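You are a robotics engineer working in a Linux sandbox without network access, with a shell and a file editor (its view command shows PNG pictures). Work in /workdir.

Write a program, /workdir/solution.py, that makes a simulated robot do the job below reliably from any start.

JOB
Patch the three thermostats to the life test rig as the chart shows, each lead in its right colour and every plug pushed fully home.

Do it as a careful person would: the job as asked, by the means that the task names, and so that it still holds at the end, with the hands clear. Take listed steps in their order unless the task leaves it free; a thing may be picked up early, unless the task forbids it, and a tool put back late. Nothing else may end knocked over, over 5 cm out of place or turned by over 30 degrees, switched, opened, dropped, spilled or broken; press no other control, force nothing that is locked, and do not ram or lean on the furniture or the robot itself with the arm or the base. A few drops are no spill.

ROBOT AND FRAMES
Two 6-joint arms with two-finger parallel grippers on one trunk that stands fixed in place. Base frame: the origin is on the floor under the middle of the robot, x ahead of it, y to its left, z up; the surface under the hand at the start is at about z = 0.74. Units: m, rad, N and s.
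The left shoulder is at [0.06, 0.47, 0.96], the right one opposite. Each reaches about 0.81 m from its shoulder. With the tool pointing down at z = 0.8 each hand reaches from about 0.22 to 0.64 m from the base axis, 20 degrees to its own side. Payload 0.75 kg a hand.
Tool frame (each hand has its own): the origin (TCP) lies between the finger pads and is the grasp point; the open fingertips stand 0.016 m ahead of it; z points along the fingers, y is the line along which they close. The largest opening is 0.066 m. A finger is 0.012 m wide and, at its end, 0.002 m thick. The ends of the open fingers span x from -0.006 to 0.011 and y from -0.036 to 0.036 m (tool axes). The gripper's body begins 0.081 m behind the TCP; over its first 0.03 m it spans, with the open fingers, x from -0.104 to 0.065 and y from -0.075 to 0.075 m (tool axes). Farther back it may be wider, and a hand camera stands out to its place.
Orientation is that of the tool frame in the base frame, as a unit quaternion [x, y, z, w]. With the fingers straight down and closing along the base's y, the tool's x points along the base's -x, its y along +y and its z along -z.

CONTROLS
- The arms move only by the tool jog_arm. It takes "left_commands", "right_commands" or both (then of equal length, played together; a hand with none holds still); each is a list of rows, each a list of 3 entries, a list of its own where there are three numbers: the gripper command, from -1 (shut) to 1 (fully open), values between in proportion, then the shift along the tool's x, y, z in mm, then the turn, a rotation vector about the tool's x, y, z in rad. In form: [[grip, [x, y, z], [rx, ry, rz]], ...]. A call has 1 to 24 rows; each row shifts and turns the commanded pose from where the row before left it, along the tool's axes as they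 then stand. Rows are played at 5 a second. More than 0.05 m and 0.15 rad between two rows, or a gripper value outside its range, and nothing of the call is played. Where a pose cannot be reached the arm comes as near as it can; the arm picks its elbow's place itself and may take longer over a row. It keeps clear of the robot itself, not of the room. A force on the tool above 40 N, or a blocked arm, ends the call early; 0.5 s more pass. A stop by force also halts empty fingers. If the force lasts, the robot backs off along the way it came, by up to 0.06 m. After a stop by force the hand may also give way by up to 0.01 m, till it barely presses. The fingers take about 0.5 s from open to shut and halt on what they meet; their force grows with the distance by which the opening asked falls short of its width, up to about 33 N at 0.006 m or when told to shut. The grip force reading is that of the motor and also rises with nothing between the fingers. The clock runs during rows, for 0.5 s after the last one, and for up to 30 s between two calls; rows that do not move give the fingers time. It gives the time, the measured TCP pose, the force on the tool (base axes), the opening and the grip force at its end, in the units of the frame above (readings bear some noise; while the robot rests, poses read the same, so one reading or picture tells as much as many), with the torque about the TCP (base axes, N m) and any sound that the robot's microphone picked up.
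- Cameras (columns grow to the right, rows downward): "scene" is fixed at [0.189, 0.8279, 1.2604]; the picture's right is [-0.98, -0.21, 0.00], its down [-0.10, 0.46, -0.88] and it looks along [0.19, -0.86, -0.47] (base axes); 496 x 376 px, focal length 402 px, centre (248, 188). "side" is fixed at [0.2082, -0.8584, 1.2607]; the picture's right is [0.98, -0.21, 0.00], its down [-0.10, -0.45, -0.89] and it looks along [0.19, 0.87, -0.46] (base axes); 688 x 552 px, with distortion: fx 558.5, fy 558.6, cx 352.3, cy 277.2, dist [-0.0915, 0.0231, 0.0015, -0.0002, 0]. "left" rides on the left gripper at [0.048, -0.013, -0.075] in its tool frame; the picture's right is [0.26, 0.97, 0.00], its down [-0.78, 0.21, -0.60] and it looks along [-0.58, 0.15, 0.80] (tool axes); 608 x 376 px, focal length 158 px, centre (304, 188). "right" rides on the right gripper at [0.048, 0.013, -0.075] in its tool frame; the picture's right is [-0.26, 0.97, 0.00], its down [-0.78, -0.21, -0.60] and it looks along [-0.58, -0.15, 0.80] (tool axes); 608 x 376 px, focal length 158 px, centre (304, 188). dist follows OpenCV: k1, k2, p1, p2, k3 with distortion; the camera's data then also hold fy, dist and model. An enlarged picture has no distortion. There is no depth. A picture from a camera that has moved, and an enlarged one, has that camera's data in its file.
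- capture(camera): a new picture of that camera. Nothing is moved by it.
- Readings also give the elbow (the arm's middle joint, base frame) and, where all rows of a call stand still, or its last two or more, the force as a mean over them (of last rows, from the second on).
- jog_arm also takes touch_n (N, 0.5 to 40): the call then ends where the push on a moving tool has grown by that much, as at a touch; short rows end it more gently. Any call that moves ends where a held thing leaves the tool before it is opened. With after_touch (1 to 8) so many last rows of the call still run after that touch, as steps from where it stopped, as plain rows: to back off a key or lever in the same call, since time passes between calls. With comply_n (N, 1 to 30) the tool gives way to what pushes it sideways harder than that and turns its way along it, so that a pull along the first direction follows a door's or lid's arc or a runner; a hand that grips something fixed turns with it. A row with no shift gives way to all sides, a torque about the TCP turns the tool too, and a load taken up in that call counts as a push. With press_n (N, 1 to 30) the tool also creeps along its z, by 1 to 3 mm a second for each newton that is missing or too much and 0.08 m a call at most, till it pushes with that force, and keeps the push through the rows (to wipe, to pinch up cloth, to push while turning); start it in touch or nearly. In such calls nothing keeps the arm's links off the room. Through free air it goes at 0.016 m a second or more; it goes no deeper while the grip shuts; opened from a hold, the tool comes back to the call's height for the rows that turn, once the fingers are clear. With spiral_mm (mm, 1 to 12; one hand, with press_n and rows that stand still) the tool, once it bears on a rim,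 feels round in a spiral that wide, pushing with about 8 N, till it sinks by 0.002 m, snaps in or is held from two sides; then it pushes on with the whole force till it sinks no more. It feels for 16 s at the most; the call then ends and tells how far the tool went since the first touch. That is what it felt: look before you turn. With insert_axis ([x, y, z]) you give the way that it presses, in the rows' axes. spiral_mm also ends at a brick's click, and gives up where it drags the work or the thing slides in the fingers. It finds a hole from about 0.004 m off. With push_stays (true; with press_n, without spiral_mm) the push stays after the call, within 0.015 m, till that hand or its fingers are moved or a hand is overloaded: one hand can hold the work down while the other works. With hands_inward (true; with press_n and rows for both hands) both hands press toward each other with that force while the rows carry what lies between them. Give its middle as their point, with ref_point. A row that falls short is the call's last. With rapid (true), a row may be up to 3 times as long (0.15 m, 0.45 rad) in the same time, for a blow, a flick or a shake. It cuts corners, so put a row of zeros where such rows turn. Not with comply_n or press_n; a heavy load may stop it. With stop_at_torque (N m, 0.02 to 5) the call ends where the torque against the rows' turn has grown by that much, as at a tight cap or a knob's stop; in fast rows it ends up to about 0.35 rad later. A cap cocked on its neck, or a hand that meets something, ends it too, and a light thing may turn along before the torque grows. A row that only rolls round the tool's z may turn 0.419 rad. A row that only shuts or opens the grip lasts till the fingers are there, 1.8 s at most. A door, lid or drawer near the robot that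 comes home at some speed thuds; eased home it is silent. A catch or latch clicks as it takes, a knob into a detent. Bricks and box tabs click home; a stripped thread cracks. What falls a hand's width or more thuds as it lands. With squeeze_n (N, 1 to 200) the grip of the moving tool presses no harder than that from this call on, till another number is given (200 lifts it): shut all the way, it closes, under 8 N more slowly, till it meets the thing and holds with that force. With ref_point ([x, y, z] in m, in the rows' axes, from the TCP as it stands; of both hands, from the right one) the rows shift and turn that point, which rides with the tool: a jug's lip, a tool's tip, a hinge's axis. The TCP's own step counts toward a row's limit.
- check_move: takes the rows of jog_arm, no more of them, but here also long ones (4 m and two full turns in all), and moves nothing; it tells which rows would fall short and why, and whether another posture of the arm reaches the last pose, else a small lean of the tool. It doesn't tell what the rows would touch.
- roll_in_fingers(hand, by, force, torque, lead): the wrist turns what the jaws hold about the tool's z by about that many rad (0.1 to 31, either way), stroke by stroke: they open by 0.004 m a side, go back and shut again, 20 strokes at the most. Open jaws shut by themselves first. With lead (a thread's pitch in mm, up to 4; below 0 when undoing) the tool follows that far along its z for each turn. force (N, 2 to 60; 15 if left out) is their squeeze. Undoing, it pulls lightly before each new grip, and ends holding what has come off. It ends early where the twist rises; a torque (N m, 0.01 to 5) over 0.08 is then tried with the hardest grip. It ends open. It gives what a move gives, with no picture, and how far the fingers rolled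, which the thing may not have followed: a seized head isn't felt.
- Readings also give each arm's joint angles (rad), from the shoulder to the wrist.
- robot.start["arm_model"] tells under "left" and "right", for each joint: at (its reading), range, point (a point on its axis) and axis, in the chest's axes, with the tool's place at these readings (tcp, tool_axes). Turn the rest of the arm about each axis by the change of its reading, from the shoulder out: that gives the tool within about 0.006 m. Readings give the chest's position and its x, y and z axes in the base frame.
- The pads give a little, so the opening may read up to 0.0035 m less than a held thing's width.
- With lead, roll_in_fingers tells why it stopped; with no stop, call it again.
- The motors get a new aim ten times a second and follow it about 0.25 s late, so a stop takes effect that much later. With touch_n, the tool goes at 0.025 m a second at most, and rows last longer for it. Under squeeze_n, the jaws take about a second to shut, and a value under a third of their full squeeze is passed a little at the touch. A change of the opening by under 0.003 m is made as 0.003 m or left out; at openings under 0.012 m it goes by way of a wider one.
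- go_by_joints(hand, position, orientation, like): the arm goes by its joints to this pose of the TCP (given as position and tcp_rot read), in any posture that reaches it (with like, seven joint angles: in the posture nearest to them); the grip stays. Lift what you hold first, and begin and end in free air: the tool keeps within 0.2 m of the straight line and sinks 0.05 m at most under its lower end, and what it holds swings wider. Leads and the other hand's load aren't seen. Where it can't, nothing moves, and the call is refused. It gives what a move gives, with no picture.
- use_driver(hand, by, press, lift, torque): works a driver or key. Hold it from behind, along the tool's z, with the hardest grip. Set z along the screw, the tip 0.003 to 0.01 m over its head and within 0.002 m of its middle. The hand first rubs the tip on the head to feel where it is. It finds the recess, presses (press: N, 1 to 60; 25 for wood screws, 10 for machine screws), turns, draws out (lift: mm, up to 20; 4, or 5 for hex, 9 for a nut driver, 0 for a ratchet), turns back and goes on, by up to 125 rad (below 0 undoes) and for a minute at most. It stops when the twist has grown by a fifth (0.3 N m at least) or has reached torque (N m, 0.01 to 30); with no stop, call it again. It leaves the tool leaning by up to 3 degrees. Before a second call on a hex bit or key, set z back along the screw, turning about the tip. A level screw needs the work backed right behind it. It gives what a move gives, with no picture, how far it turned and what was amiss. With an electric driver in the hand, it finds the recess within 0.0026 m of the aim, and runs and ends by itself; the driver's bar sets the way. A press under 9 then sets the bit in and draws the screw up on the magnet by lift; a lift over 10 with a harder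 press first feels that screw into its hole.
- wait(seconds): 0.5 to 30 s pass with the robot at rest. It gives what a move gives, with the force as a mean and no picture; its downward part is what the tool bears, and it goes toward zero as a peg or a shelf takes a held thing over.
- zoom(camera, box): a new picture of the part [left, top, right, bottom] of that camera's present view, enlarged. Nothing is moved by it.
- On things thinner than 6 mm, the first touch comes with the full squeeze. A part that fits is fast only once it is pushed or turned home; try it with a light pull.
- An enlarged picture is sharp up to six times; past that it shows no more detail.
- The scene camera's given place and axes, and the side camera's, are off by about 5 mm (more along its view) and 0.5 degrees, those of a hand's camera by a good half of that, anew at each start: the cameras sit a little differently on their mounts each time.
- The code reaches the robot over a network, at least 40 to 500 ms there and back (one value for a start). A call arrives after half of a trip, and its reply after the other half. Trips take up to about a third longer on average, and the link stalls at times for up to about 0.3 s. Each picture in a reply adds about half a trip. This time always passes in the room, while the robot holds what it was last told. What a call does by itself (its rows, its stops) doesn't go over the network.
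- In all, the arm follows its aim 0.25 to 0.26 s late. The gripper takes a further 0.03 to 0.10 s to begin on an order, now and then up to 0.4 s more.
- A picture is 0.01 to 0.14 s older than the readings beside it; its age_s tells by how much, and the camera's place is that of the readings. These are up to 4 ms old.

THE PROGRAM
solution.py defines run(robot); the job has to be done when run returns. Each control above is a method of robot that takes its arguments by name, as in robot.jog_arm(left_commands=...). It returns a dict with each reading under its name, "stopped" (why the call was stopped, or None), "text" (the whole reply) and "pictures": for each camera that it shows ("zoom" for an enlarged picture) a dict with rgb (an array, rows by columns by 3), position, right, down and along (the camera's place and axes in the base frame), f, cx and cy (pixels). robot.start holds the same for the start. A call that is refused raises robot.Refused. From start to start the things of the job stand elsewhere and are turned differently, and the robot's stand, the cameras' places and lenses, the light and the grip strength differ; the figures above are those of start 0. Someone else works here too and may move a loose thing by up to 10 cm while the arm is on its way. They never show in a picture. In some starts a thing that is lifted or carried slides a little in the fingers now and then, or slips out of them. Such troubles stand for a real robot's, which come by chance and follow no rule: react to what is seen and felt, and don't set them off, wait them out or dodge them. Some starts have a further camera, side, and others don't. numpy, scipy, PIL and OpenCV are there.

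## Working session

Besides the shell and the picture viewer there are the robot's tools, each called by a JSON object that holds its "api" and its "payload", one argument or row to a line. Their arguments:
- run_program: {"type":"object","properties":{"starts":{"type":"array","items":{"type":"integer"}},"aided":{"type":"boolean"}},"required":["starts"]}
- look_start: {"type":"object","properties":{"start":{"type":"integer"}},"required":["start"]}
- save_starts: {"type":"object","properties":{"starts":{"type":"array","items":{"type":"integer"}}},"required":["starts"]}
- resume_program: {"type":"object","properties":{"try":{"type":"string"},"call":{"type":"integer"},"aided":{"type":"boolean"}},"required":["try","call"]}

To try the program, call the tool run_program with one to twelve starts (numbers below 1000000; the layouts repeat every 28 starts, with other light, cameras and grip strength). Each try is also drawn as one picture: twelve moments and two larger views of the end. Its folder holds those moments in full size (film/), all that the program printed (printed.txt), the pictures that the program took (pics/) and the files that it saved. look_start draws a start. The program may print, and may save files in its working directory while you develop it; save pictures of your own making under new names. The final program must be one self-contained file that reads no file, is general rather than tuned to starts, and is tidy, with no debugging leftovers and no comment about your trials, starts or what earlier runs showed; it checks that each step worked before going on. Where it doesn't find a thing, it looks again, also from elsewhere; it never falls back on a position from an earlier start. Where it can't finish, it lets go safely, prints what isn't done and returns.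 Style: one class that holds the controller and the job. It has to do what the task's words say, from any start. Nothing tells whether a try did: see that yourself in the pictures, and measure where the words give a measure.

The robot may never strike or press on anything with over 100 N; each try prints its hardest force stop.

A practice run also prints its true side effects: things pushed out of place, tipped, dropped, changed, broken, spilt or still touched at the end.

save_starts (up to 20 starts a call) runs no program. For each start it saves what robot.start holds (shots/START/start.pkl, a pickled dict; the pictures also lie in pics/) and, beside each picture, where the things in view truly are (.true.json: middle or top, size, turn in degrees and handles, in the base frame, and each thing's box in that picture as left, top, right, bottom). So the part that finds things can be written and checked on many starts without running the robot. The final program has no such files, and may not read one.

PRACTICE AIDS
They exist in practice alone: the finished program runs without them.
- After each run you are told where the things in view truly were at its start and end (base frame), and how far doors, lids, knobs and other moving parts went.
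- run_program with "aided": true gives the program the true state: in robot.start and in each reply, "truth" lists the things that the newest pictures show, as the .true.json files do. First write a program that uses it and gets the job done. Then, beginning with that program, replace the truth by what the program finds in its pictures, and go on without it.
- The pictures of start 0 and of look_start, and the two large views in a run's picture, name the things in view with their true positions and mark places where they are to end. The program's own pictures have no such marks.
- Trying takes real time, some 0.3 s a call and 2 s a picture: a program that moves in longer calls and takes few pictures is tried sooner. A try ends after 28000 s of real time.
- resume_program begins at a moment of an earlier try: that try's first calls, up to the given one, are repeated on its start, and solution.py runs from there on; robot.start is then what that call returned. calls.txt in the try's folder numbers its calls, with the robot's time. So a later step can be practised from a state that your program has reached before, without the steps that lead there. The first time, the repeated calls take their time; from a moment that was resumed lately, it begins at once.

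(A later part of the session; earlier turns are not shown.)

```bash
cd /workdir; cat src/c_job.py
```

```text
    # ------------------------------------------------------------------ the leads

    def bench_z(self):
        return self.rig[2] - SOCKET_HEIGHT

    def clearance(self, point):
        """How far a point lies in front of the rig."""
        return (self.rig[:3] - point) @ self.rig_axes()[:, 0]

    def scan(self, arm, x, y):
        """Look down on the bench from one viewpoint, and find the plugs and which belong together."""
        eye, views = np.array([x, y, 1.04]), []
        tcp, tool = self.pose(arm)
        poses = [(np.r_[min(tcp[0], 0.44), tcp[1], 0.89], tool)] if tcp[2] < 0.87 else []
        first, last = np.degrees(np.arctan2([0.19 - x, self.rig[0] + 0.03 - x], eye[2] - BENCH_Z))
        for pitch in np.linspace(last - 20, first + 9, 3):
            tool = tool_axes(0, pitch)
            self.move(arm, *poses, (eye - tool @ arm.mount, tool), step=0.045, rest=2)
            views.append(self.look(arm, [eye + [np.tan(np.radians(pitch + tilt)), across, -1]
                                         for tilt in (-12, 21) for across in (-0.85, 0.85)]))
            poses = []
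        top = top_view(views, (0.15, y - 0.3), (self.rig[0] + 0.002, y + 0.3), 0.0008)
        for plug in self.seated.values():
            plug.mate = None
        seated = [self.seated[socket] for link in self.open_links() for socket in link.sockets if socket in self.seated]
        sure, doubtful = find_plugs(top)
        plugs = sure + [plug for colour in COLOURS for plug in pair_plugs(top, colour, seated + sure, doubtful)]
        self.dbg_scan(views, top, plugs)  #DBG
        return Record(top=top, plugs=plugs)

    def grip_pose(self, origin, yaw, grip):
        """The tool pose that holds a plug lying with this origin and heading, the fingertips on the bench."""
        tool = tool_axes(yaw, grip.pitch, grip.roll)
        pitch, roll = np.radians([grip.pitch, grip.roll])
        height = FINGER_END * np.cos(pitch) + HALF_WIDTH * (abs(np.sin(pitch)) + abs(np.sin(roll)))
        middle = np.r_[origin[:2], self.bench_z() + HALF_WIDTH] - rot(np.radians(yaw) * EZ)[:, 0] * grip.back
        return middle + tool[:, 2] * (height - HALF_WIDTH) / tool[2, 2], tool

    def socket_pose(self, socket, pitch, roll):
        tool = self.rig_axes() @ tool_axes(0, pitch, roll)
        return self.sockets()[socket] - 0.018 * self.rig_axes()[:, 0] - 0.012 * tool[:, 2], tool

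    def best_roll(self, arm, socket, pitch):
        """The score and the roll of the best posture for plugging into a socket."""
        return max((self.comfort(arm, *self.socket_pose(socket, pitch, -SIDE[arm.hand] * roll)) - 0.012 * roll,
                    -SIDE[arm.hand] * roll) for roll in (0, 10, 20, 28, 35))

    def plan_grip(self, plug, socket):
        """The best arm and grip for taking a plug straight to a socket, or None."""
        options = []
        for hand, arm in self.arms.items():
            if min(SIDE[hand] * plug.origin[1], SIDE[hand] * self.sockets()[socket][1]) < -0.1:
                continue
            for pitch in (10, 16, 22, 28):
                score = self.best_roll(arm, socket, pitch)[0] - 0.02 * abs(pitch - 17)
                grip = Record(hand=hand, pitch=pitch, roll=0, back=0.018)
                ease = self.comfort(arm, *self.grip_pose(plug.origin, heading(plug), grip))
                if min(score + 0.3, ease) > 0.1:
                    options.append((score + ease, grip))
        return max(options, key=lambda option: option[0])[1] if options else None

    def plan_shift(self, scene, plug, socket=None):
        """An arm, a grip and a clear spot to lay a plug down, where it can be taken to the socket."""
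        grips = [Record(hand=hand, pitch=pitch, roll=-SIDE[hand] * roll, back=0.018)
                 for hand in HANDS if SIDE[hand] * plug.origin[1] > -0.1
                 for pitch in (16, 0, 30, -15, 42) for roll in (0, 12)]
        for grip in grips:
            grip.score = (self.comfort(self.arms[grip.hand], *self.grip_pose(plug.origin, heading(plug), grip))
                          - 0.015 * abs(grip.pitch - 16) - 0.04 * abs(grip.roll))
        grips = sorted((grip for grip in grips if grip.score > -1), key=lambda grip: -grip.score)[:3]
        top = scene.top
        clutter = sum(tint(top.image, colour) > 0.4 for colour in COLOURS) + ~top.seen
        clutter = cv2.blur(clutter.astype(np.float32), (int(0.04 / top.cell), int(0.07 / top.cell)))
        aim = plug.origin[1] if socket is None else self.sockets()[socket][1]
        spots = np.array([[x, y, LYING_Z] for x in np.arange(0.37, self.rig[0] - 0.06, 0.015)
                          for y in plug.origin[1] + np.arange(-0.2, 0.201, 0.01)])
        costs = (1 - sample(1 - clutter, project(top, spots - [0.012, 0, 0])[None])[0]
                 + 0.3 * norm(spots - plug.origin) + 0.2 * np.abs(spots[:, 1] - aim))
        if plug.mate and plug.mate.socket is not None:
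            costs += 10 * np.clip(norm(spots - plug.mate.origin) - 0.2, 0, None)
        for spot in spots[np.argsort(costs)]:
            if norm(spot - plug.origin) < 0.025:
                continue
            takers = [hand for hand in HANDS if socket is None or SIDE[hand] * aim > -0.02]
            if all(SIDE[hand] * spot[1] < -0.03 for hand in takers):
                continue
            for grip in grips:
                if (SIDE[grip.hand] * spot[1] > -0.06
                        and self.comfort(self.arms[grip.hand], *self.grip_pose(spot, 0, grip)) > 0.1
                        and (socket is None or self.plan_grip(Record(origin=spot, axes=np.eye(3)), socket))):
                    return grip, spot
        raise Trouble("there is no place to lay the plug down")

    def refit(self, arm, plug, margin, least_share):
        """Look closely at a plug on the bench, and make sure that it is still there."""
        view = self.look(arm, plug_box(plug.origin, plug.axes, margin))
        fits = []
        for shift in ((0, 0, 0), (0.005, 0, 0), (-0.005, 0, 0), (0, 0.003, 0), (0, -0.003, 0)):
            fit = fit_plug(view, plug.origin + plug.axes @ shift, plug.axes, plug.colour,
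                           (0.004, 0.004, 0.002, 0.2, 0.06, 0.15), (18, 12, 8, 5, 3, 3))
            fits += [fit] if fit else []
            if fit and fit.share > 0.7:
                break
        fit = max(fits, key=lambda fit: fit.share, default=None)
        self.dbg_view("near", view, [fit])  #DBG
        if not fit or fit.share < least_share or norm(fit.origin - plug.origin) > 0.012:
            raise Trouble("the plug is not where it was")
        return fit

    def see_held(self, arm, also=()):
        """Look at the plug in the fingers and update its pose there. Gives the view."""
        held = arm.held
        tcp, tool = self.pose(arm)
        view = self.look(arm, np.vstack([plug_box(tcp + tool @ held.origin, tool @ held.axes, 0.005), *also]))
        tcp, tool = self.pose(arm)
        origin, axes = tcp + tool @ held.origin, tool @ held.axes
        fits = []
        for ahead, down in ((0, 0), (0.006, 0), (-0.006, 0), (0, 0.004), (0.012, 0), (0.006, 0.004), (-0.012, 0)):
            fit = fit_plug(view, origin + axes[:, 0] * ahead + tool[:, 2] * down, axes, held.colour,
                           (0.003, 0.001, 0.002, held.free_roll, 0.05, 0.001), (14, 9, 6, 4, 3), tool[:, 1])
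            fits += [fit] if fit else []
            if fit and fit.share > 0.55:
                break
        fit = max(fits, key=lambda fit: fit.share, default=None)
        self.dbg_view("held", view, [fit])  #DBG
        if not fit or fit.share < 0.35:
            raise Trouble("the plug does not sit well in the fingers")
        held.origin, held.axes = (fit.origin - tcp) @ tool, tool.T @ fit.axes
        return view

    def touch_bench(self, arm, tcp, tool):
        """Lower the fingertips till they rest lightly on the bench. Gives how much too high they stand."""
        usual = np.median(arm.touches) if arm.touches else 0.0
        self.move(arm, (tcp + (usual + 0.001) * EZ, tool), step=0.008)
        for _ in range(5):
            height = self.pose(arm)[0][2]
            lower = np.r_[tcp[:2], height - 0.0025]
            self.steer(arm, self.fine_goal(arm, np.zeros(3), lower, tool, (0.3, 0.3, 1)))
            if height - self.pose(arm)[0][2] < 0.0009:
                break
        self.ease(arm)
        return self.pose(arm)[0][2] - tcp[2] - usual

    def ease(self, arm):
        """Take the load off the hand, and leave it where it is."""
        aim = arm.q + np.clip(arm.lead, -0.5 * self.PLAY, 0.5 * self.PLAY)
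        self.jog(arm, self.rows_through(arm, [aim], 0.012, rest=0), aim)

    def pick(self, plug, grip):
        """Take a plug off the bench. The fingers come down shut, so that no cable gets between them."""
        arm = self.use(grip.hand)
        arm.grip = -0.97

        def above(height):
            tcp, tool = self.grip_pose(plug.origin, heading(plug), grip)
            return tcp - (arm.jaw_middle or 0.0) * tool[:, 1] + height * EZ, tool

        self.move(arm, above(0.11), above(0.06), step=0.04, rest=2)
        plug = self.refit(arm, plug, 0.008, 0.25)
        roll = (np.arctan2(plug.axes[2, 1], plug.axes[2, 2]) + np.pi / 4) % (np.pi / 2) - np.pi / 4
        width = 2 * HALF_WIDTH * (np.cos(roll) + abs(np.sin(roll)))
        self.move(arm, above(0.035))
        self.move(arm, above(width + (np.median(arm.touches) + 0.0015 if arm.touches else 0.003)), step=0.012, rest=2)
        self.set_opening(arm, width + (0.013 if arm.jaw_middle is None else 0.008))
        plug = self.refit(arm, plug, 0.006, 0.4)
        tcp, tool = above(width + 0.002)
        if abs((tcp - self.pose(arm)[0]) @ tool[:, 1]) > 0.0012:
            self.steer(arm, self.fine_goal(arm, FINGER_END * EZ, tcp + FINGER_END * tool[:, 2], tool, (1, 1, 0.3)))
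        too_high = self.touch_bench(arm, *above(0))
        self.say("touch %.1f" % (too_high * 1e3), (self.pose(arm)[0] - above(0)[0]) * 1e3)  #DBG
        if too_high > 0.0065:
            raise Trouble("a finger stands on something beside the plug")
        tcp, tool = self.pose(arm)
        arm.held = held = Record(colour=plug.colour, origin=(plug.origin - tcp) @ tool,
                                 axes=tool_axes(0, grip.pitch).T, grip=grip, home=(tcp, tool))
        held.origin[1] = arm.jaw_middle or held.origin[1]
        opening = self.set_opening(arm, 0)
        self.say("opening", opening, "roll %.0f" % np.degrees(roll))  #DBG
        if not 0.009 < opening < min(width + 0.001, 0.0168):
            raise Trouble("the fingers did not close on the plug alone")
        held.free_roll = 0.15 if opening > 0.0122 else 0.01
        if opening > 0.0122:
            held.axes = held.axes @ rot(np.sign(roll) * max(abs(roll), 0.3) * EX)
        arm.touches.append(tcp[2] - above(0)[0][2])
        self.move(arm, (tcp + 0.025 * EZ - 0.004 * plug.axes[:, 0], tool), step=0.015)
        view = self.see_held(arm)
        if arm.jaw_middle is None:
            arm.jaw_middle = held.origin[1]
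        tcp, tool = self.pose(arm)
        spine = held.origin + np.outer(np.linspace(0.002, -0.022, 25), held.axes[:, 0]) - HALF_WIDTH * EZ
        riding = (other_tint(sample(view.image, project(view, tcp + spine @ tool.T)[None]), held.colour) > 0.55).sum()
        self.say("riding", riding)  #DBG
        if riding > 2:
            raise Trouble("another cable lies on the plug")
        return arm

    def holding(self, arm, origin, axes):
        """The tool pose that puts the held plug's origin here, its pin along axes' x and the jaws along y."""
        pin = arm.held.axes[:, 0]
        up = np.cross(pin, EY) / norm(np.cross(pin, EY))
        tool = axes @ np.array([pin, np.cross(up, pin), up])
        return origin - tool @ arm.held.origin, tool

    def carry(self, arm, tcp, tool):
        """Carry the held plug over the other leads and down to a tool pose."""
        start, turned = self.pose(arm)
        height = self.bench_z() + 0.082
        start = start - self.rig_axes()[:, 0] * max(0.05 - self.clearance(start), 0)
        for pose in ((np.r_[start[:2], height], turned), (np.r_[tcp[:2], height], tool), (tcp, tool)):
            if self.reach(arm, *pose) is None and pose[0] is not tcp:
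                pose = (pose[0], tool_axes(0, 30, -20 * SIDE[arm.hand]))
            miss = self.move(arm, pose, step=0.02)
            self.say("carry miss %.1f" % (miss * 1e3), self.reading[arm.hand + "_ft_force"])  #DBG
            if miss > 0.012 and self.move(arm, pose) > 0.012:
                raise Trouble("the lead has caught on something")

    def lay_down(self, arm, tcp, tool):
        self.move(arm, (tcp + 0.003 * EZ, tool), step=0.015)
        self.let_go(arm)

    def let_go(self, arm):
        arm.held = None
        self.set_opening(arm, 0.021)
        tcp, tool = self.pose(arm)
        self.move(arm, (tcp + 0.03 * (EZ - tool[:, 2]), tool), step=0.02, rest=0)

    def shift(self, scene, plug, socket=None):
        grip, spot = self.plan_shift(scene, plug, socket)
        self.say("shift to", spot * 1e3, grip)  #DBG
        arm = self.pick(plug, grip)
        tcp, tool = self.grip_pose(spot, 0, grip)
        self.carry(arm, tcp + 0.03 * EZ, tool)
        self.lay_down(arm, tcp + np.median(arm.touches) * EZ, tool)

    # ------------------------------------------------------------------ plugging in

    def pin_offset(self, arm, mouth):
        """Where the held plug's tip is, seen from a socket's mouth: depth, to the left, upward."""
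        tcp, tool = self.pose(arm)
        return (tcp + tool @ (arm.held.origin + PIN_LENGTH * arm.held.axes[:, 0]) - mouth) @ self.rig_axes()

    def pin_slopes(self, arm):
        """For each joint, how it moves the held plug's tip inward, to the left and upward, and turns it."""
        tcp, tool, axes, points = self.true_chain(arm, arm.q)
        tip = tcp + tool @ (arm.held.origin + PIN_LENGTH * arm.held.axes[:, 0])
        return np.c_[np.cross(axes, tip - points) @ self.rig_axes(), axes[:, 2]]

    def swing(self, arm, inward, left=0.0, turn=0.0):
        """The travel of the wrist joints alone that moves and turns the held plug's tip so far."""
        return np.r_[0, 0, 0, np.linalg.solve(self.pin_slopes(arm)[3:, [0, 1, 3]].T, [inward, left, turn])]

    def nudge(self, arm, travel):
        """Move some joints a little, and take up their play where they turn back."""
        slack = np.sign(travel) * self.PLAY - np.clip(arm.lead, -self.PLAY, self.PLAY)
        slack[:3] *= travel[:3] * arm.lead[:3] < 0
        aim = arm.q + arm.lead + travel + slack * (np.abs(travel) > 0.0005)
        return self.jog(arm, self.rows_through(arm, [aim], 0.004, rest=2), aim)

    def line_up(self, arm, target):
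        """Set the pin just before a target, so that a swing of the wrist alone will land it there."""
        for _ in range(7):
            (depth, left, up), slopes = self.pin_offset(arm, target), self.pin_slopes(arm)
            turn = self.pose(arm)[1] @ arm.held.axes[:, 0] @ self.rig_axes()[:, 1]
            too_high = up + self.swing(arm, -depth, -left, -turn) @ slopes[:, 2]
            travel = self.swing(arm, -0.003 - depth, -left, -turn)
            self.say("  line", np.array([depth, left, too_high]) * 1e3)  #DBG
            if abs(too_high) > 0.0004:
                lifts = [np.eye(6)[j] + self.swing(arm, *-slopes[j, [0, 1, 3]]) for j in (2, 1)]
                travel += max((-too_high * lift / (lift @ slopes[:, 2]) for lift in lifts),
                              key=lambda lift: lift[:3] @ arm.lead[:3] > 0)
            elif abs(left) < 0.0005 and -0.0045 < depth < -0.0015:
                break
            self.nudge(arm, travel)

    def poke(self, arm, target):
        """Swing the pin gently at a target. Tells whether it went into the socket; if not, draws it back."""
        rest = arm.q + arm.lead
        for goal in (0.003, 0.0045):
            depth, left = self.pin_offset(arm, target)[:2]
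            travel = self.swing(arm, goal - depth, -left * (depth < 0))
            aim = np.r_[rest[:3], (arm.q + travel + np.sign(travel) * self.PLAY)[3:]]
            self.jog(arm, self.rows_through(arm, [aim], 0.003, rest=2), aim)
            self.dbg_push(arm, 0, self.pin_offset(arm, target), arm.q)  #DBG
        if self.pin_offset(arm, target)[0] > 0.0024:
            return True
        aim = rest - 2 * np.sign(travel) * self.PLAY
        self.jog(arm, self.rows_through(arm, [aim], 0.004, rest=1), aim)
        return False

    def slide_in(self, arm, mouth, axes):
        """Slide the pin in with the whole arm, up to the socket's spring. Tells whether it got there."""
        inward = axes[:, 0]
        centre = mouth + self.rig_axes()[:, 1:] @ self.pin_offset(arm, mouth)[1:]
        for force in (2, 2, 5, 8):
            depth = min(self.pin_offset(arm, mouth)[0] + 0.005, 0.013)
            goal = self.solve(arm, *self.holding(arm, centre + (depth - PIN_LENGTH) * inward, axes), arm.q)
            if goal is None:
                raise Trouble("the socket is out of reach")
            slopes = self.pin_slopes(arm)
            travel = np.linalg.solve(np.c_[slopes[:, :3], self.true_chain(arm, goal)[2]].T, np.eye(6)[0])
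            aim = goal + np.tanh(travel / 0.3) * self.PLAY + force * slopes[:, 0] / self.STIFFNESS
            self.jog(arm, self.rows_through(arm, [aim], 0.008, rest=1), aim)
            self.dbg_push(arm, force, self.pin_offset(arm, mouth), goal)  #DBG
            if self.pin_offset(arm, mouth)[0] > 0.0097:
                break
        return self.pin_offset(arm, mouth)[0] > 0.0065

    def snap_home(self, arm, mouth):
        """Push the plug home with the wrist, while the large joints stand braced. Tells whether it snapped."""
        force, snapped = 10.0, False
        for _ in range(14):
            depth = self.pin_offset(arm, mouth)[0]
            load = self.pin_slopes(arm)[:, 0] * (force + np.array([6, 6, 6, 0, 0, 0]))
            aim = arm.q + self.swing(arm, 0.003) + load / self.STIFFNESS
            reading = self.jog(arm, self.rows_through(arm, [aim], 0.03, rest=1), aim)
            self.dbg_push(arm, force, self.pin_offset(arm, mouth), arm.q)  #DBG
            if snapped:
                break
            snapped = "snap" in reading["text"]
            if not snapped:
                force += 4 * (self.pin_offset(arm, mouth)[0] - depth < 0.0015)
                if force > 31 or depth > PIN_LENGTH + 0.002:
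                    break
        self.ease(arm)
        return snapped

    def insert(self, arm, socket):
        """Bring the held plug to a socket, guide its pin in and push it home."""
        held, rig_axes, mouth = arm.held, self.rig_axes(), self.sockets()[socket]
        pitch = np.degrees(np.arcsin(held.axes[2, 0]))
        roll = rot(np.radians(self.best_roll(arm, socket, pitch)[1]) * EX)

        def before(gap):
            """The pin dips a little, as the wrist's swing will raise it."""
            axes = rig_axes @ rot(0.025 * EY) @ roll
            return self.holding(arm, mouth + rig_axes @ [-gap, 0, -0.0015] - PIN_LENGTH * axes[:, 0], axes)

        self.carry(arm, *before(0.028))
        for attempt, across in enumerate(SEARCH):
            if attempt % 3 == 0:
                if attempt:
                    self.move(arm, before(0.012), step=0.008, rest=0)
                    self.move(arm, before(0.028), step=0.02)
                self.move(arm, before(0.017), step=0.01, rest=2)
                view = self.see_held(arm, [mouth + rig_axes @ [0, y, z] for y in (-0.012, 0.012) for z in (-0.012, 0.012)])
                ring = fit_ring(view, mouth, rig_axes, slack=0.05)
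                self.dbg_ring(view, ring, mouth, socket)  #DBG
                if ring and ring.share > 0.35 and ring.kind == RING_KINDS[socket % 6]:
                    mouth = ring.centre
                self.move(arm, before(0.0045), step=0.008, rest=2)
            target = mouth + rig_axes[:, 1:] @ across
            self.line_up(arm, target)
            if self.poke(arm, target):
                if self.slide_in(arm, mouth, rig_axes @ roll):
                    break
                self.move(arm, before(0.0045), step=0.008)
            self.say("MISS")  #DBG
        else:
            raise Trouble("the pin does not find the socket")
        if not self.snap_home(arm, mouth):
            self.say("NOT HOME")  #DBG
        self.let_go(arm)
        self.seated[socket] = Record(colour=held.colour, origin=mouth, axes=rig_axes @ roll, socket=socket, mate=None)

    # ------------------------------------------------------------------ the job

    def open_links(self):
        return [link for link in self.connections if not all(socket in self.seated for socket in link.sockets)]

    def in_the_way(self, scene, socket, but):
        """Free plugs that a plug in this socket would cover."""
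        return [plug for plug in scene.plugs if plug is not but and self.clearance(body_middle(plug)) < 0.06
                and abs(body_middle(plug)[1] - self.sockets()[socket][1]) < 0.025]

    def next_plug(self, scene, station, patience):
        """The plug to handle next at a station, and its socket."""
        open_links = [link for link in self.open_links() if link.station == station]
        for link in open_links:
            for done, socket in (link.sockets, link.sockets[::-1]):
                if done in self.seated:
                    mate = self.seated[done].mate
                    if not mate or mate.socket is not None:
                        raise Trouble("the other end of the lead is not to be seen")
                    return mate, socket
        options = []
        for link in open_links:
            ys = self.sockets()[list(link.sockets), 1]
            leads = [(plug, plug.mate) for plug in scene.plugs if plug.colour == link.colour and plug.mate
                     and plug.mate.socket is None and body_middle(plug)[1] > body_middle(plug.mate)[1]]
            outward = 0.1 * (1 - station)
            lead = min(leads, key=lambda lead: abs(lead[0].origin[1] + lead[1].origin[1] - ys.sum() - 2 * outward),
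                       default=None)
            if lead:
                travel = (ys.sum() - lead[0].origin[1] - lead[1].origin[1]) / 2
                if abs(travel) < 0.16 + 0.05 * patience:
                    first = int(travel < 0)
                    loop = loop_of(*self.sockets()[list(link.sockets)], -self.rig_axes()[:, 0])
                    covered = sum(norm(loop - body_middle(plug)[:2]).min() < 0.016
                                  for plug in scene.plugs if all(plug is not end for end in lead))
                    options.append((min(self.clearance(body_middle(plug)) for plug in lead) + 0.1 * covered,
                                    lead[first], link.sockets[first]))
        if not options:
            raise Trouble("no lead of the right colour is to be seen")
        return min(options, key=lambda option: option[0])[1:]

    def recover(self):
        """Lay down what the fingers hold, and draw the hands up."""
        for arm in self.arms.values():
            try:
                if arm.held:
                    tcp, tool = arm.held.home
                    if norm(self.pose(arm)[0] - tcp) > 0.04:
                        self.carry(arm, tcp + 0.03 * EZ, tool)
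                    self.lay_down(arm, tcp, tool)
            except Trouble:
                self.let_go(arm)

    def patch_station(self, station):
        sockets = range(6 * station, 6 * station + 6)
        middle = self.sockets()[sockets, 1].mean()
        hand, troubles = "left" if middle > -0.1 else "right", 0
        for _ in range(24):
            if all(socket in self.seated for socket in sockets):
                break
            try:
                y = middle + (0, 0.06, -0.06)[troubles % 3]
                hand = hand if SIDE[hand] * y > -0.01 else HANDS[int(y < 0)]
                scene = self.scan(self.use(hand), 0.30, y)
                plug, socket = self.next_plug(scene, station, troubles)
                blockers = self.in_the_way(scene, socket, plug)
                grip = self.plan_grip(plug, socket)
                self.say("== socket", socket, plug.colour, plug.origin * 1e3, round(heading(plug)), grip, len(blockers))  #DBG
                if blockers:
                    self.shift(scene, blockers[0])
                elif grip:
                    hand = grip.hand
                    self.insert(self.pick(plug, grip), socket)
                else:
                    self.shift(scene, plug, socket)
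                troubles = 0
            except Trouble as trouble:
                self.say("TROUBLE", trouble)  #DBG
                troubles += 1
                self.recover()
                if troubles > 5:
                    break

    def do_job(self):
        self.survey_rig()
        self.dbg_point("survey")  #DBG
        for station in (0, 2, 1):
            self.patch_station(station)
            self.dbg_point("station%d" % station)  #DBG
        for arm in self.arms.values():
            self.park(arm)
```

```bash
cd /workdir; cat src/dev.py src/z_dev.py src/x6h.py; ls tmp tmp/src_v2 | head -120; sed -n '/plugging in/,/the job/p' tmp/src_v2/c_job.py
```

```text
import pickle, time, sys, os
np.set_printoptions(precision=2, suppress=True, linewidth=200, floatmode='fixed')
class Spy:
    """dev only: counts calls"""
    def __init__(s, robot, n=0): s.r = robot; s.n = n; s.start = robot.start; s.Refused = robot.Refused; s.last = robot.start
    def __getattr__(s, k):
        f = getattr(s.r, k)
        def g(**kw):
            s.n += 1; s.last = f(**kw); return s.last
        return g
def checkpoint(P, name):
    d = {k: v for k, v in P.__dict__.items() if k != 'robot'}
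    pickle.dump((P.robot.n, d), open(f'cp_{name}.pkl', 'wb')); print('checkpoint', name, 'call', P.robot.n)
def restore(robot, path):
    n, d = pickle.load(open(path, 'rb')); P = Patcher.__new__(Patcher); P.__dict__.update(d); P.robot = Spy(robot, n); return P
def slim(v):
    d = dict(v.__dict__); d['image'] = v.image.round().astype(np.uint8)
    if 'arm' in d: d['arm'] = Record(hand=v.arm.hand, mount=v.arm.mount, mount_axes=v.arm.mount_axes, errors=v.arm.errors.copy())
    return Record(**d)
def draw(v, plugs=(), rings=(), name=None, axes=np.eye(3)):
    im = np.ascontiguousarray(np.clip(v.image, 0, 255).astype(np.uint8)[..., ::-1])
    for p in plugs:
        if p is None: continue
        pts = plug_outline(v, p.origin, p.axes, 5)[0]
        if len(pts):
            for u in project(v, pts @ p.axes.T + p.origin): cv2.circle(im, tuple(int(x) for x in u.round()), 0, (255, 255, 0), 1)
    for r in rings:
        if r is None: continue
        t = np.linspace(0, 6.3, 40)
        for u in project(v, r.centre + r.radius * (np.cos(t)[:, None] * axes[:, 1] + np.sin(t)[:, None] * axes[:, 2])):
            cv2.circle(im, tuple(int(x) for x in u.round()), 1, (0, 255, 0), -1)
    if name: cv2.imwrite(name, im)
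    return im

class Dev(Patcher):
    out = None; k = 0; pushes = []
    def say(s, *a):
        if Dev.out is None: Dev.out = open('log.txt', 'w')
        a = [' '.join(f'{k}={v:.3g}' if not isinstance(v, str) else v for k, v in x.__dict__.items()) if isinstance(x, Record) else x for x in a]
        print('%3d' % s.robot.n, *a, file=Dev.out, flush=True)
    def dbg_point(s, name):
        d = {k: v for k, v in s.__dict__.items() if k != 'robot'}
        pickle.dump((s.robot.n, d), open(f'cp_{name}.pkl', 'wb')); s.say('checkpoint', name)
    def dbg_scan(s, views, top, plugs):
        s.dbg_point('%03d' % s.robot.n)
        im = draw(top, plugs)
        for p in plugs + list(s.seated.values()):
            m = getattr(p, 'mate', None)
            if m: cv2.line(im, *[tuple(int(x) for x in project(top, e.origin - .038 * e.axes[:, 0])) for e in (p, m)], (255, 0, 255), 1)
        cv2.imwrite('d%03d_top.jpg' % s.robot.n, im)
        pickle.dump((slim(top), s.seated, s.rig), open('d%03d_top.pkl' % s.robot.n, 'wb'))
        s.say('scan', ' '.join('%s%.0f/%.0f%s' % (p.colour[0], p.origin[0] * 1e3, p.origin[1] * 1e3, ('' if p.mate and p.margin > 6 else '?') + ('' if p.score > SURE_SCORE else '~')) for p in sorted(plugs, key=lambda p: -p.origin[1])))
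    def dbg_view(s, tag, view, fits):
        draw(view, fits, name='d%03d_%s.jpg' % (s.robot.n, tag)); f = fits[0]; arm = view.arm; tcp, tool = s.pose(arm)
        if f is None or f.share < .55: pickle.dump((slim(view), f, tcp, tool, arm.held), open('d%03d_%s.pkl' % (s.robot.n, tag), 'wb'))
        if f is None: s.say(tag, None); return
        s.say(tag, (f.origin if tag == 'near' else (f.origin - tcp) @ tool) * 1e3, np.degrees(rotvec(f.axes if tag == 'near' else tool_axes(0, arm.held.grip.pitch) @ tool.T @ f.axes)), '%.2f' % f.share)
    def dbg_ring(s, view, ring, mouth, socket):
        s.say('ring', *([(ring.centre - mouth) * 1e3, '%.2f' % ring.share, ring.kind] if ring else [None]))
    def dbg_push(s, arm, force, off, goal):
        r = s.reading; F = np.array(r.get(arm.hand + '_mean force', r[arm.hand + '_ft_force'])); tool = s.pose(arm)[1]
        s.say('  push', force, off * 1e3, F, r[arm.hand + '_moment'], np.degrees(rotvec(tool @ s.true_chain(arm, goal)[1].T)), 'SNAP' if 'snap' in r['text'] else '', (r['stopped'] or '')[:90])
        Dev.pushes.append((arm.hand, force, arm.q.copy(), arm.lead.copy(), F, np.array(r[arm.hand + '_moment']), off, 'snap' in r['text'], r['stopped'], s.true_chain(arm, arm.q)))
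        pickle.dump(Dev.pushes, open('pushes.pkl', 'wb'))
    def dbg_after(s, arm, mouth):
        try: s.see_held(arm)
        except Trouble: pass
        tcp, tool = s.pose(arm); s.say('  shoulder', (tcp + tool @ arm.held.origin - mouth) * 1e3, s.reading[arm.hand + '_ft_force'])

def run(robot):
    P = Dev(Spy(robot)); t0 = time.time()
    try: P.do_job()
    finally:
        L = open('log.txt').read()
        print('seated', len(P.seated), 'not home', L.count('NOT HOME'), 'miss', L.count('MISS'), 'troubles', L.count('TROUBLE'), 'shifts', L.count('shift to'), 'real %.0f s' % (time.time() - t0))

import re, glob
def state_at(robot, run_dir, call):
    d = '/workdir/runs/' + run_dir
    cps = sorted(int(f[-7:-4]) for f in glob.glob(d + '/cp_[0-9]*.pkl'))
    n, st = pickle.load(open(d + '/cp_%03d.pkl' % max(c for c in cps if c <= call), 'rb'))
    P = Dev.__new__(Dev); P.__dict__.update(st); P.robot = Spy(robot, call); P.reading = robot.start
    k = -1
    for l in open(d + '/log.txt'):
        if int(l.split()[0]) > call: break
        nums = [np.array(x.split(), float) for x in re.findall(r'\[([-0-9. ]+)\]', l)]
        if '== socket' in l: socket = int(l.split()[3]); colour = l.split()[4]; pitch = int(re.search(r'pitch=(\d+)', l).group(1)); mouth = P.sockets()[socket]
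        if ' held ' in l: origin, rv = nums[0] / 1e3, np.radians(nums[1])
        if ' ring ' in l and nums: mouth = mouth + nums[0] / 1e3
        if ' push ' in l: k += 1
    p = pickle.load(open(d + '/pushes.pkl', 'rb'))[k]
    arm = P.arms[p[0]]; arm.q, arm.lead, arm.grip = p[2].copy(), p[3].copy(), -1.0
    arm.held = Record(colour=colour, origin=origin, axes=tool_axes(0, pitch).T @ rot(rv), grip=Record(pitch=pitch))
    pitch = np.degrees(np.arcsin(arm.held.axes[2, 0]))
    axes = P.rig_axes() @ rot(np.radians(P.best_roll(arm, socket, pitch)[1]) * EX)
    return P, arm, mouth, axes
def show(P, arm, mouth, tag):
    r = P.reading; F = np.array(r.get(arm.hand + '_mean force', r[arm.hand + '_ft_force']))
    print(tag, P.pin_offset(arm, mouth) * 1e3, F, r[arm.hand + '_moment'], 'SNAP' if 'snap' in r['text'] else '', 'STOP' if r['stopped'] else '')
    return 'snap' in r['text'] or r['stopped']
K2 = np.array([80., 240., 227., 48., 80., 30.])
def wrist_push(P, arm, mouth, axes, ahead, force):
    inward = axes[:, 0]; tcp, tool, jaxes, points = P.true_chain(arm, arm.q)
    levers = np.cross(jaxes, mouth - points)
    up = P.rig_axes()[:, 2]; left = P.rig_axes()[:, 1]
    travel = np.linalg.solve(np.array([levers[3:] @ inward, levers[3:] @ left, jaxes[3:] @ up]), [ahead, 0, 0])
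    aim = arm.q + np.r_[0, 0, 0, travel] + force * levers @ inward / K2
    q0 = arm.q
    P.jog(arm, P.rows_through(arm, [aim], .045, rest=1), aim)
    print('    travel', travel * 1e3, 'moved', (arm.q - q0) * 1e3)
tmp:
D0.pkl
D13.pkl
D8.pkl
a.png
b.png
blk.py
crop.py
fit_f.py
h_start0_101.png
h_start0_159.png
h_start0_164.png
h_start0_196.png
h_start0_201.png
h_start0_236.png
h_start0_241.png
h_start0_273.png
h_start0_278.png
h_start0_311.png
h_start0_316.png
h_start0_351.png
h_start0_356.png
h_start0_391.png
h_start0_396.png
h_start0_431.png
h_start0_436.png
h_start0_471.png
h_start0_476.png
h_start0_509.png
h_start0_514.png
h_start0_549.png
h_start0_554.png
h_start0_57.png
h_start0_589.png
h_start0_594.png
h_start0_62.png
h_start0_96.png
h_start13_118.png
h_start13_123.png
h_start13_156.png
h_start13_161.png
h_start13_197.png
h_start13_202.png
h_start13_255.png
h_start13_260.png
h_start13_298.png
h_start13_303.png
h_start13_337.png
h_start13_342.png
h_start13_372.png
h_start13_377.png
h_start13_411.png
h_start13_434.png
h_start13_439.png
h_start13_609.png
h_start13_614.png
h_start13_708.png
h_start13_713.png
h_start13_746.png
h_start13_751.png
h_start13_80.png
h_start13_817.png
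h_start13_822.png
h_start13_85.png
h_start13_856.png
h_start13_861.png
h_start13_892.png
h_start17_104.png
h_start17_135.png
h_start17_140.png
h_start17_179.png
h_start17_184.png
h_start17_217.png
h_start17_222.png
h_start17_253.png
h_start17_258.png
h_start17_297.png
h_start17_302.png
h_start17_412.png
h_start17_417.png
h_start17_463.png
h_start17_468.png
h_start17_520.png
h_start17_525.png
h_start17_55.png
h_start17_560.png
h_start17_565.png
h_start17_599.png
h_start17_60.png
h_start17_604.png
h_start17_639.png
h_start17_644.png
h_start17_680.png
h_start17_685.png
h_start17_720.png
h_start17_725.png
h_start17_851.png
h_start17_856.png
h_start17_99.png
h_start21_131.png
h_start21_136.png
h_start21_166.png
h_start21_171.png
h_start21_205.png
h_start21_210.png
h_start21_284.png
h_start21_289.png
h_start21_327.png
h_start21_332.png
h_start21_374.png
h_start21_379.png
h_start21_414.png
h_start21_435.png
h_start21_457.png
h_start21_479.png
h_start21_484.png
h_start21_521.png
h_start21_526.png
h_start21_55.png
h_start21_559.png
        """The score and the roll of the best posture for plugging into a socket."""
        return max((self.comfort(arm, *self.socket_pose(socket, pitch, -SIDE[arm.hand] * roll)) - 0.012 * roll,
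                    -SIDE[arm.hand] * roll) for roll in (0, 10, 20, 28, 35))

    def plan_grip(self, plug, socket):
        """The best arm and grip for taking a plug straight to a socket, or None."""
        options = []
        for hand, arm in self.arms.items():
            if min(SIDE[hand] * plug.origin[1], SIDE[hand] * self.sockets()[socket][1]) < -0.1:
                continue
            for pitch in (10, 16, 22, 28):
                score = self.best_roll(arm, socket, pitch)[0] - 0.02 * abs(pitch - 17)
                grip = Record(hand=hand, pitch=pitch, roll=0, back=0.018)
                ease = self.comfort(arm, *self.grip_pose(plug.origin, heading(plug), grip))
                if min(score + 0.3, ease) > 0.1:
                    options.append((score + ease, grip))
        return max(options, key=lambda option: option[0])[1] if options else None

    def plan_shift(self, scene, plug, socket=None):
        """An arm, a grip and a clear spot to lay a plug down, where it can be taken to the socket."""
        grips = [Record(hand=hand, pitch=pitch, roll=-SIDE[hand] * roll, back=0.018)
                 for hand in HANDS if SIDE[hand] * plug.origin[1] > -0.1
                 for pitch in (16, 0, 30, -15, 42) for roll in (0, 12)]
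        for grip in grips:
            grip.score = (self.comfort(self.arms[grip.hand], *self.grip_pose(plug.origin, heading(plug), grip))
                          - 0.015 * abs(grip.pitch - 16) - 0.04 * abs(grip.roll))
        grips = sorted((grip for grip in grips if grip.score > -1), key=lambda grip: -grip.score)[:3]
        top = scene.top
        clutter = sum(tint(top.image, colour) > 0.4 for colour in COLOURS) + ~top.seen
        clutter = cv2.blur(clutter.astype(np.float32), (int(0.04 / top.cell), int(0.07 / top.cell)))
        aim = plug.origin[1] if socket is None else self.sockets()[socket][1]
        spots = np.array([[x, y, LYING_Z] for x in np.arange(0.37, self.rig[0] - 0.06, 0.015)
                          for y in plug.origin[1] + np.arange(-0.2, 0.201, 0.01)])
        costs = (1 - sample(1 - clutter, project(top, spots - [0.012, 0, 0])[None])[0]
                 + 0.3 * norm(spots - plug.origin) + 0.2 * np.abs(spots[:, 1] - aim))
        if plug.mate and plug.mate.socket is not None:
            costs += 10 * np.clip(norm(spots - plug.mate.origin) - 0.2, 0, None)
        for spot in spots[np.argsort(costs)]:
            if norm(spot - plug.origin) < 0.025:
                continue
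            takers = [hand for hand in HANDS if socket is None or SIDE[hand] * aim > -0.02]
            if all(SIDE[hand] * spot[1] < -0.03 for hand in takers):
                continue
            for grip in grips:
                if (SIDE[grip.hand] * spot[1] > -0.06
                        and self.comfort(self.arms[grip.hand], *self.grip_pose(spot, 0, grip)) > 0.1
                        and (socket is None or self.plan_grip(Record(origin=spot, axes=np.eye(3)), socket))):
                    return grip, spot
        raise Trouble("there is no place to lay the plug down")

    def refit(self, arm, plug, margin, least_share):
        """Look closely at a plug on the bench, and make sure that it is still there."""
        view = self.look(arm, plug_box(plug.origin, plug.axes, margin))
        fits = []
        for shift in ((0, 0, 0), (0.005, 0, 0), (-0.005, 0, 0), (0, 0.003, 0), (0, -0.003, 0)):
            fit = fit_plug(view, plug.origin + plug.axes @ shift, plug.axes, plug.colour,
                           (0.004, 0.004, 0.002, 0.2, 0.06, 0.15), (18, 12, 8, 5, 3, 3))
            fits += [fit] if fit else []
            if fit and fit.share > 0.7:
                break
        fit = max(fits, key=lambda fit: fit.share, default=None)
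        self.dbg_view("near", view, [fit])  #DBG
        if not fit or fit.share < least_share or norm(fit.origin - plug.origin) > 0.012:
            raise Trouble("the plug is not where it was")
        return fit

    def see_held(self, arm, also=()):
        """Look at the plug in the fingers and update its pose there. Gives the view."""
        held = arm.held
        tcp, tool = self.pose(arm)
        view = self.look(arm, np.vstack([plug_box(tcp + tool @ held.origin, tool @ held.axes, 0.005), *also]))
        tcp, tool = self.pose(arm)
        origin, axes = tcp + tool @ held.origin, tool @ held.axes
        fits = []
        for ahead, down in ((0, 0), (0.006, 0), (-0.006, 0), (0, 0.004), (0.012, 0), (0.006, 0.004), (-0.012, 0)):
            fit = fit_plug(view, origin + axes @ [ahead, 0, -down], axes, held.colour,
                           (0.003, 0.001, 0.002, 0.1, 0.1, 0.03), (14, 9, 6, 4, 3))
            fits += [fit] if fit else []
            if fit and fit.share > 0.55:
                break
        fit = max(fits, key=lambda fit: fit.share, default=None)
        self.dbg_view("held", view, [fit])  #DBG
        if not fit or fit.share < 0.35:
            raise Trouble("the plug does not sit well in the fingers")
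        held.origin, held.axes = (fit.origin - tcp) @ tool, tool.T @ fit.axes
        return view

    def touch_bench(self, arm, tcp, tool):
        """Lower the fingertips till they rest lightly on the bench. Gives how much too high they stand."""
        usual = np.median(arm.touches) if arm.touches else 0.0
        self.move(arm, (tcp + (usual + 0.001) * EZ, tool), step=0.008)
        for _ in range(5):
            height = self.pose(arm)[0][2]
            lower = np.r_[tcp[:2], height - 0.0025]
            self.steer(arm, self.fine_goal(arm, np.zeros(3), lower, tool, (0.3, 0.3, 1)))
            if height - self.pose(arm)[0][2] < 0.0009:
                break
        self.ease(arm)
        return self.pose(arm)[0][2] - tcp[2] - usual

    def ease(self, arm):
        """Take the load off the hand, and leave it where it is."""
        aim = arm.q + np.clip(arm.lead, -0.5 * self.PLAY, 0.5 * self.PLAY)
        self.jog(arm, self.rows_through(arm, [aim], 0.012, rest=0), aim)

    def pick(self, plug, grip):
        """Take a plug off the bench. The fingers come down shut, so that no cable gets between them."""
        arm = self.use(grip.hand)
        arm.grip = -0.97

        def above(height):
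            tcp, tool = self.grip_pose(plug.origin, heading(plug), grip)
            return tcp - (arm.jaw_middle or 0.0) * tool[:, 1] + height * EZ, tool

        self.move(arm, above(0.11), above(0.06), step=0.04, rest=2)
        plug = self.refit(arm, plug, 0.008, 0.25)
        roll = (np.arctan2(plug.axes[2, 1], plug.axes[2, 2]) + np.pi / 4) % (np.pi / 2) - np.pi / 4
        width = 2 * HALF_WIDTH * (np.cos(roll) + abs(np.sin(roll)))
        self.move(arm, above(0.035))
        self.move(arm, above(width + (np.median(arm.touches) + 0.0015 if arm.touches else 0.003)), step=0.012, rest=2)
        self.set_opening(arm, width + (0.013 if arm.jaw_middle is None else 0.008))
        plug = self.refit(arm, plug, 0.006, 0.4)
        tcp, tool = above(width + 0.002)
        if abs((tcp - self.pose(arm)[0]) @ tool[:, 1]) > 0.0012:
            self.steer(arm, self.fine_goal(arm, FINGER_END * EZ, tcp + FINGER_END * tool[:, 2], tool, (1, 1, 0.3)))
        too_high = self.touch_bench(arm, *above(0))
        self.say("touch %.1f" % (too_high * 1e3), (self.pose(arm)[0] - above(0)[0]) * 1e3)  #DBG
        if too_high > 0.0065:
            raise Trouble("a finger stands on something beside the plug")
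        tcp, tool = self.pose(arm)
        arm.held = held = Record(colour=plug.colour, origin=(plug.origin - tcp) @ tool,
                                 axes=tool_axes(0, grip.pitch).T, grip=grip, home=(tcp, tool))
        held.origin[1] = arm.jaw_middle or held.origin[1]
        opening = self.set_opening(arm, 0)
        self.say("opening", opening, "roll %.0f" % np.degrees(roll))  #DBG
        if not 0.009 < opening < min(width + 0.001, 0.0168):
            raise Trouble("the fingers did not close on the plug alone")
        if opening > 0.0122:
            held.axes = held.axes @ rot(np.sign(roll) * max(abs(roll), 0.3) * EX)
        arm.touches.append(tcp[2] - above(0)[0][2])
        self.move(arm, (tcp + 0.025 * EZ - 0.004 * plug.axes[:, 0], tool), step=0.015)
        view = self.see_held(arm)
        if arm.jaw_middle is None:
            arm.jaw_middle = held.origin[1]
        tcp, tool = self.pose(arm)
        spine = held.origin + np.outer(np.linspace(0.002, -0.022, 25), held.axes[:, 0]) - HALF_WIDTH * EZ
        riding = (other_tint(sample(view.image, project(view, tcp + spine @ tool.T)[None]), held.colour) > 0.55).sum()
        self.say("riding", riding)  #DBG
        if riding > 2:
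            raise Trouble("another cable lies on the plug")
        return arm

    def holding(self, arm, origin, axes):
        """The tool pose that puts the held plug's origin here, its pin along axes' x and the jaws along y."""
        pin = arm.held.axes[:, 0]
        up = np.cross(pin, EY) / norm(np.cross(pin, EY))
        tool = axes @ np.array([pin, np.cross(up, pin), up])
        return origin - tool @ arm.held.origin, tool

    def carry(self, arm, tcp, tool):
        """Carry the held plug over the other leads and down to a tool pose."""
        start, turned = self.pose(arm)
        height = self.bench_z() + 0.082
        start = start - self.rig_axes()[:, 0] * max(0.05 - self.clearance(start), 0)
        for pose in ((np.r_[start[:2], height], turned), (np.r_[tcp[:2], height], tool), (tcp, tool)):
            miss = self.move(arm, pose, step=0.02)
            self.say("carry miss %.1f" % (miss * 1e3), self.reading[arm.hand + "_ft_force"])  #DBG
            if miss > 0.012 and self.move(arm, pose) > 0.012:
                raise Trouble("the lead has caught on something")

    def lay_down(self, arm, tcp, tool):
        self.move(arm, (tcp + 0.003 * EZ, tool), step=0.015)
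        self.let_go(arm)

    def let_go(self, arm):
        arm.held = None
        self.set_opening(arm, 0.021)
        tcp, tool = self.pose(arm)
        self.move(arm, (tcp + 0.03 * (EZ - tool[:, 2]), tool), step=0.02, rest=0)

    def shift(self, scene, plug, socket=None):
        grip, spot = self.plan_shift(scene, plug, socket)
        self.say("shift to", spot * 1e3, grip)  #DBG
        arm = self.pick(plug, grip)
        tcp, tool = self.grip_pose(spot, 0, grip)
        self.carry(arm, tcp + 0.03 * EZ, tool)
        self.lay_down(arm, tcp + np.median(arm.touches) * EZ, tool)

    # ------------------------------------------------------------------ plugging in

    def pin_offset(self, arm, mouth):
        """Where the held plug's tip is, seen from a socket's mouth: depth, to the left, upward."""
        tcp, tool = self.pose(arm)
        return (tcp + tool @ (arm.held.origin + PIN_LENGTH * arm.held.axes[:, 0]) - mouth) @ self.rig_axes()

    def press(self, arm, mouth, axes, depth, force):
        """Aim the pin at a depth, and lead each joint by as much as makes a straight push of this force."""
        inward = axes[:, 0]
        goal = self.solve(arm, *self.holding(arm, mouth + (depth - PIN_LENGTH) * inward, axes), arm.q)
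        if goal is None:
            raise Trouble("the socket is out of reach")
        joint_axes, points = self.true_chain(arm, goal)[2:]
        levers = np.cross(joint_axes, mouth - points)
        travel = np.linalg.solve(np.hstack([levers, joint_axes]).T, np.r_[inward, 0, 0, 0])
        aim = goal + np.tanh(travel / 0.3) * self.PLAY + force * levers @ inward / self.STIFFNESS
        reading = self.jog(arm, self.rows_through(arm, [aim], 0.045 if force else 0.004, rest=1), aim)
        self.dbg_push(arm, force, self.pin_offset(arm, mouth), goal)  #DBG
        return reading

    def push_home(self, arm, mouth, axes):
        """Push the pin in, step by step and harder wherever it sticks. Tells whether it snapped home."""
        depth, force, snapped = self.pin_offset(arm, mouth)[0], 3.0, False
        for _ in range(18):
            reading = self.press(arm, mouth, axes, min(depth + 0.003, PIN_LENGTH + 0.0015), force)
            gain = self.pin_offset(arm, mouth)[0] - depth
            depth += gain
            if snapped:
                break
            snapped = "snap" in reading["text"]
            if not snapped and gain < 0.0015:
                if depth < 0.0009 or (depth < 0.0045 and force > 11) or force > 29:
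                    break
                force += 3 if depth < 0.0045 else 4
        self.ease(arm)
        return snapped

    def insert(self, arm, socket):
        """Bring the held plug to a socket, guide its pin in and push it home."""
        held, rig_axes, mouth = arm.held, self.rig_axes(), self.sockets()[socket]
        pitch = np.degrees(np.arcsin(held.axes[2, 0]))
        axes = rig_axes @ rot(np.radians(self.best_roll(arm, socket, pitch)[1]) * EX)

        def before(point, gap):
            return self.holding(arm, point - (gap + PIN_LENGTH) * rig_axes[:, 0], axes)

        self.carry(arm, *before(mouth, 0.028))
        for across in ((0, 0), (0, 0), (0, 0.0007), (0.0007, 0), (-0.0007, 0), (0, -0.0007)):
            self.move(arm, before(mouth, 0.017), step=0.01, rest=2)
            view = self.see_held(arm, [mouth + rig_axes @ [0, y, z] for y in (-0.012, 0.012) for z in (-0.012, 0.012)])
            ring = fit_ring(view, mouth, rig_axes, slack=0.05)
            self.dbg_ring(view, ring, mouth, socket)  #DBG
            if ring and ring.share > 0.35 and ring.kind == RING_KINDS[socket % 6]:
                mouth = ring.centre
            target = mouth + rig_axes[:, 1:] @ across
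            self.move(arm, before(target, 0.003), step=0.008, rest=2)
            self.say("  gap", self.pin_offset(arm, target) * 1e3)  #DBG
            self.press(arm, target, axes, 0.002, 0)
            if self.push_home(arm, target, axes):
                break
            if self.pin_offset(arm, mouth)[0] > 0.008:
                self.say("NOT HOME")  #DBG
                break
            self.say("MISS")  #DBG
            self.move(arm, before(mouth, 0.012), step=0.008)
            self.move(arm, before(mouth, 0.028), step=0.02)
        else:
            raise Trouble("the pin does not find the socket")
        self.dbg_after(arm, mouth)  #DBG
        self.let_go(arm)
        self.seated[socket] = Record(colour=held.colour, origin=mouth, axes=axes, socket=socket, mate=None)

    # ------------------------------------------------------------------ the job
```

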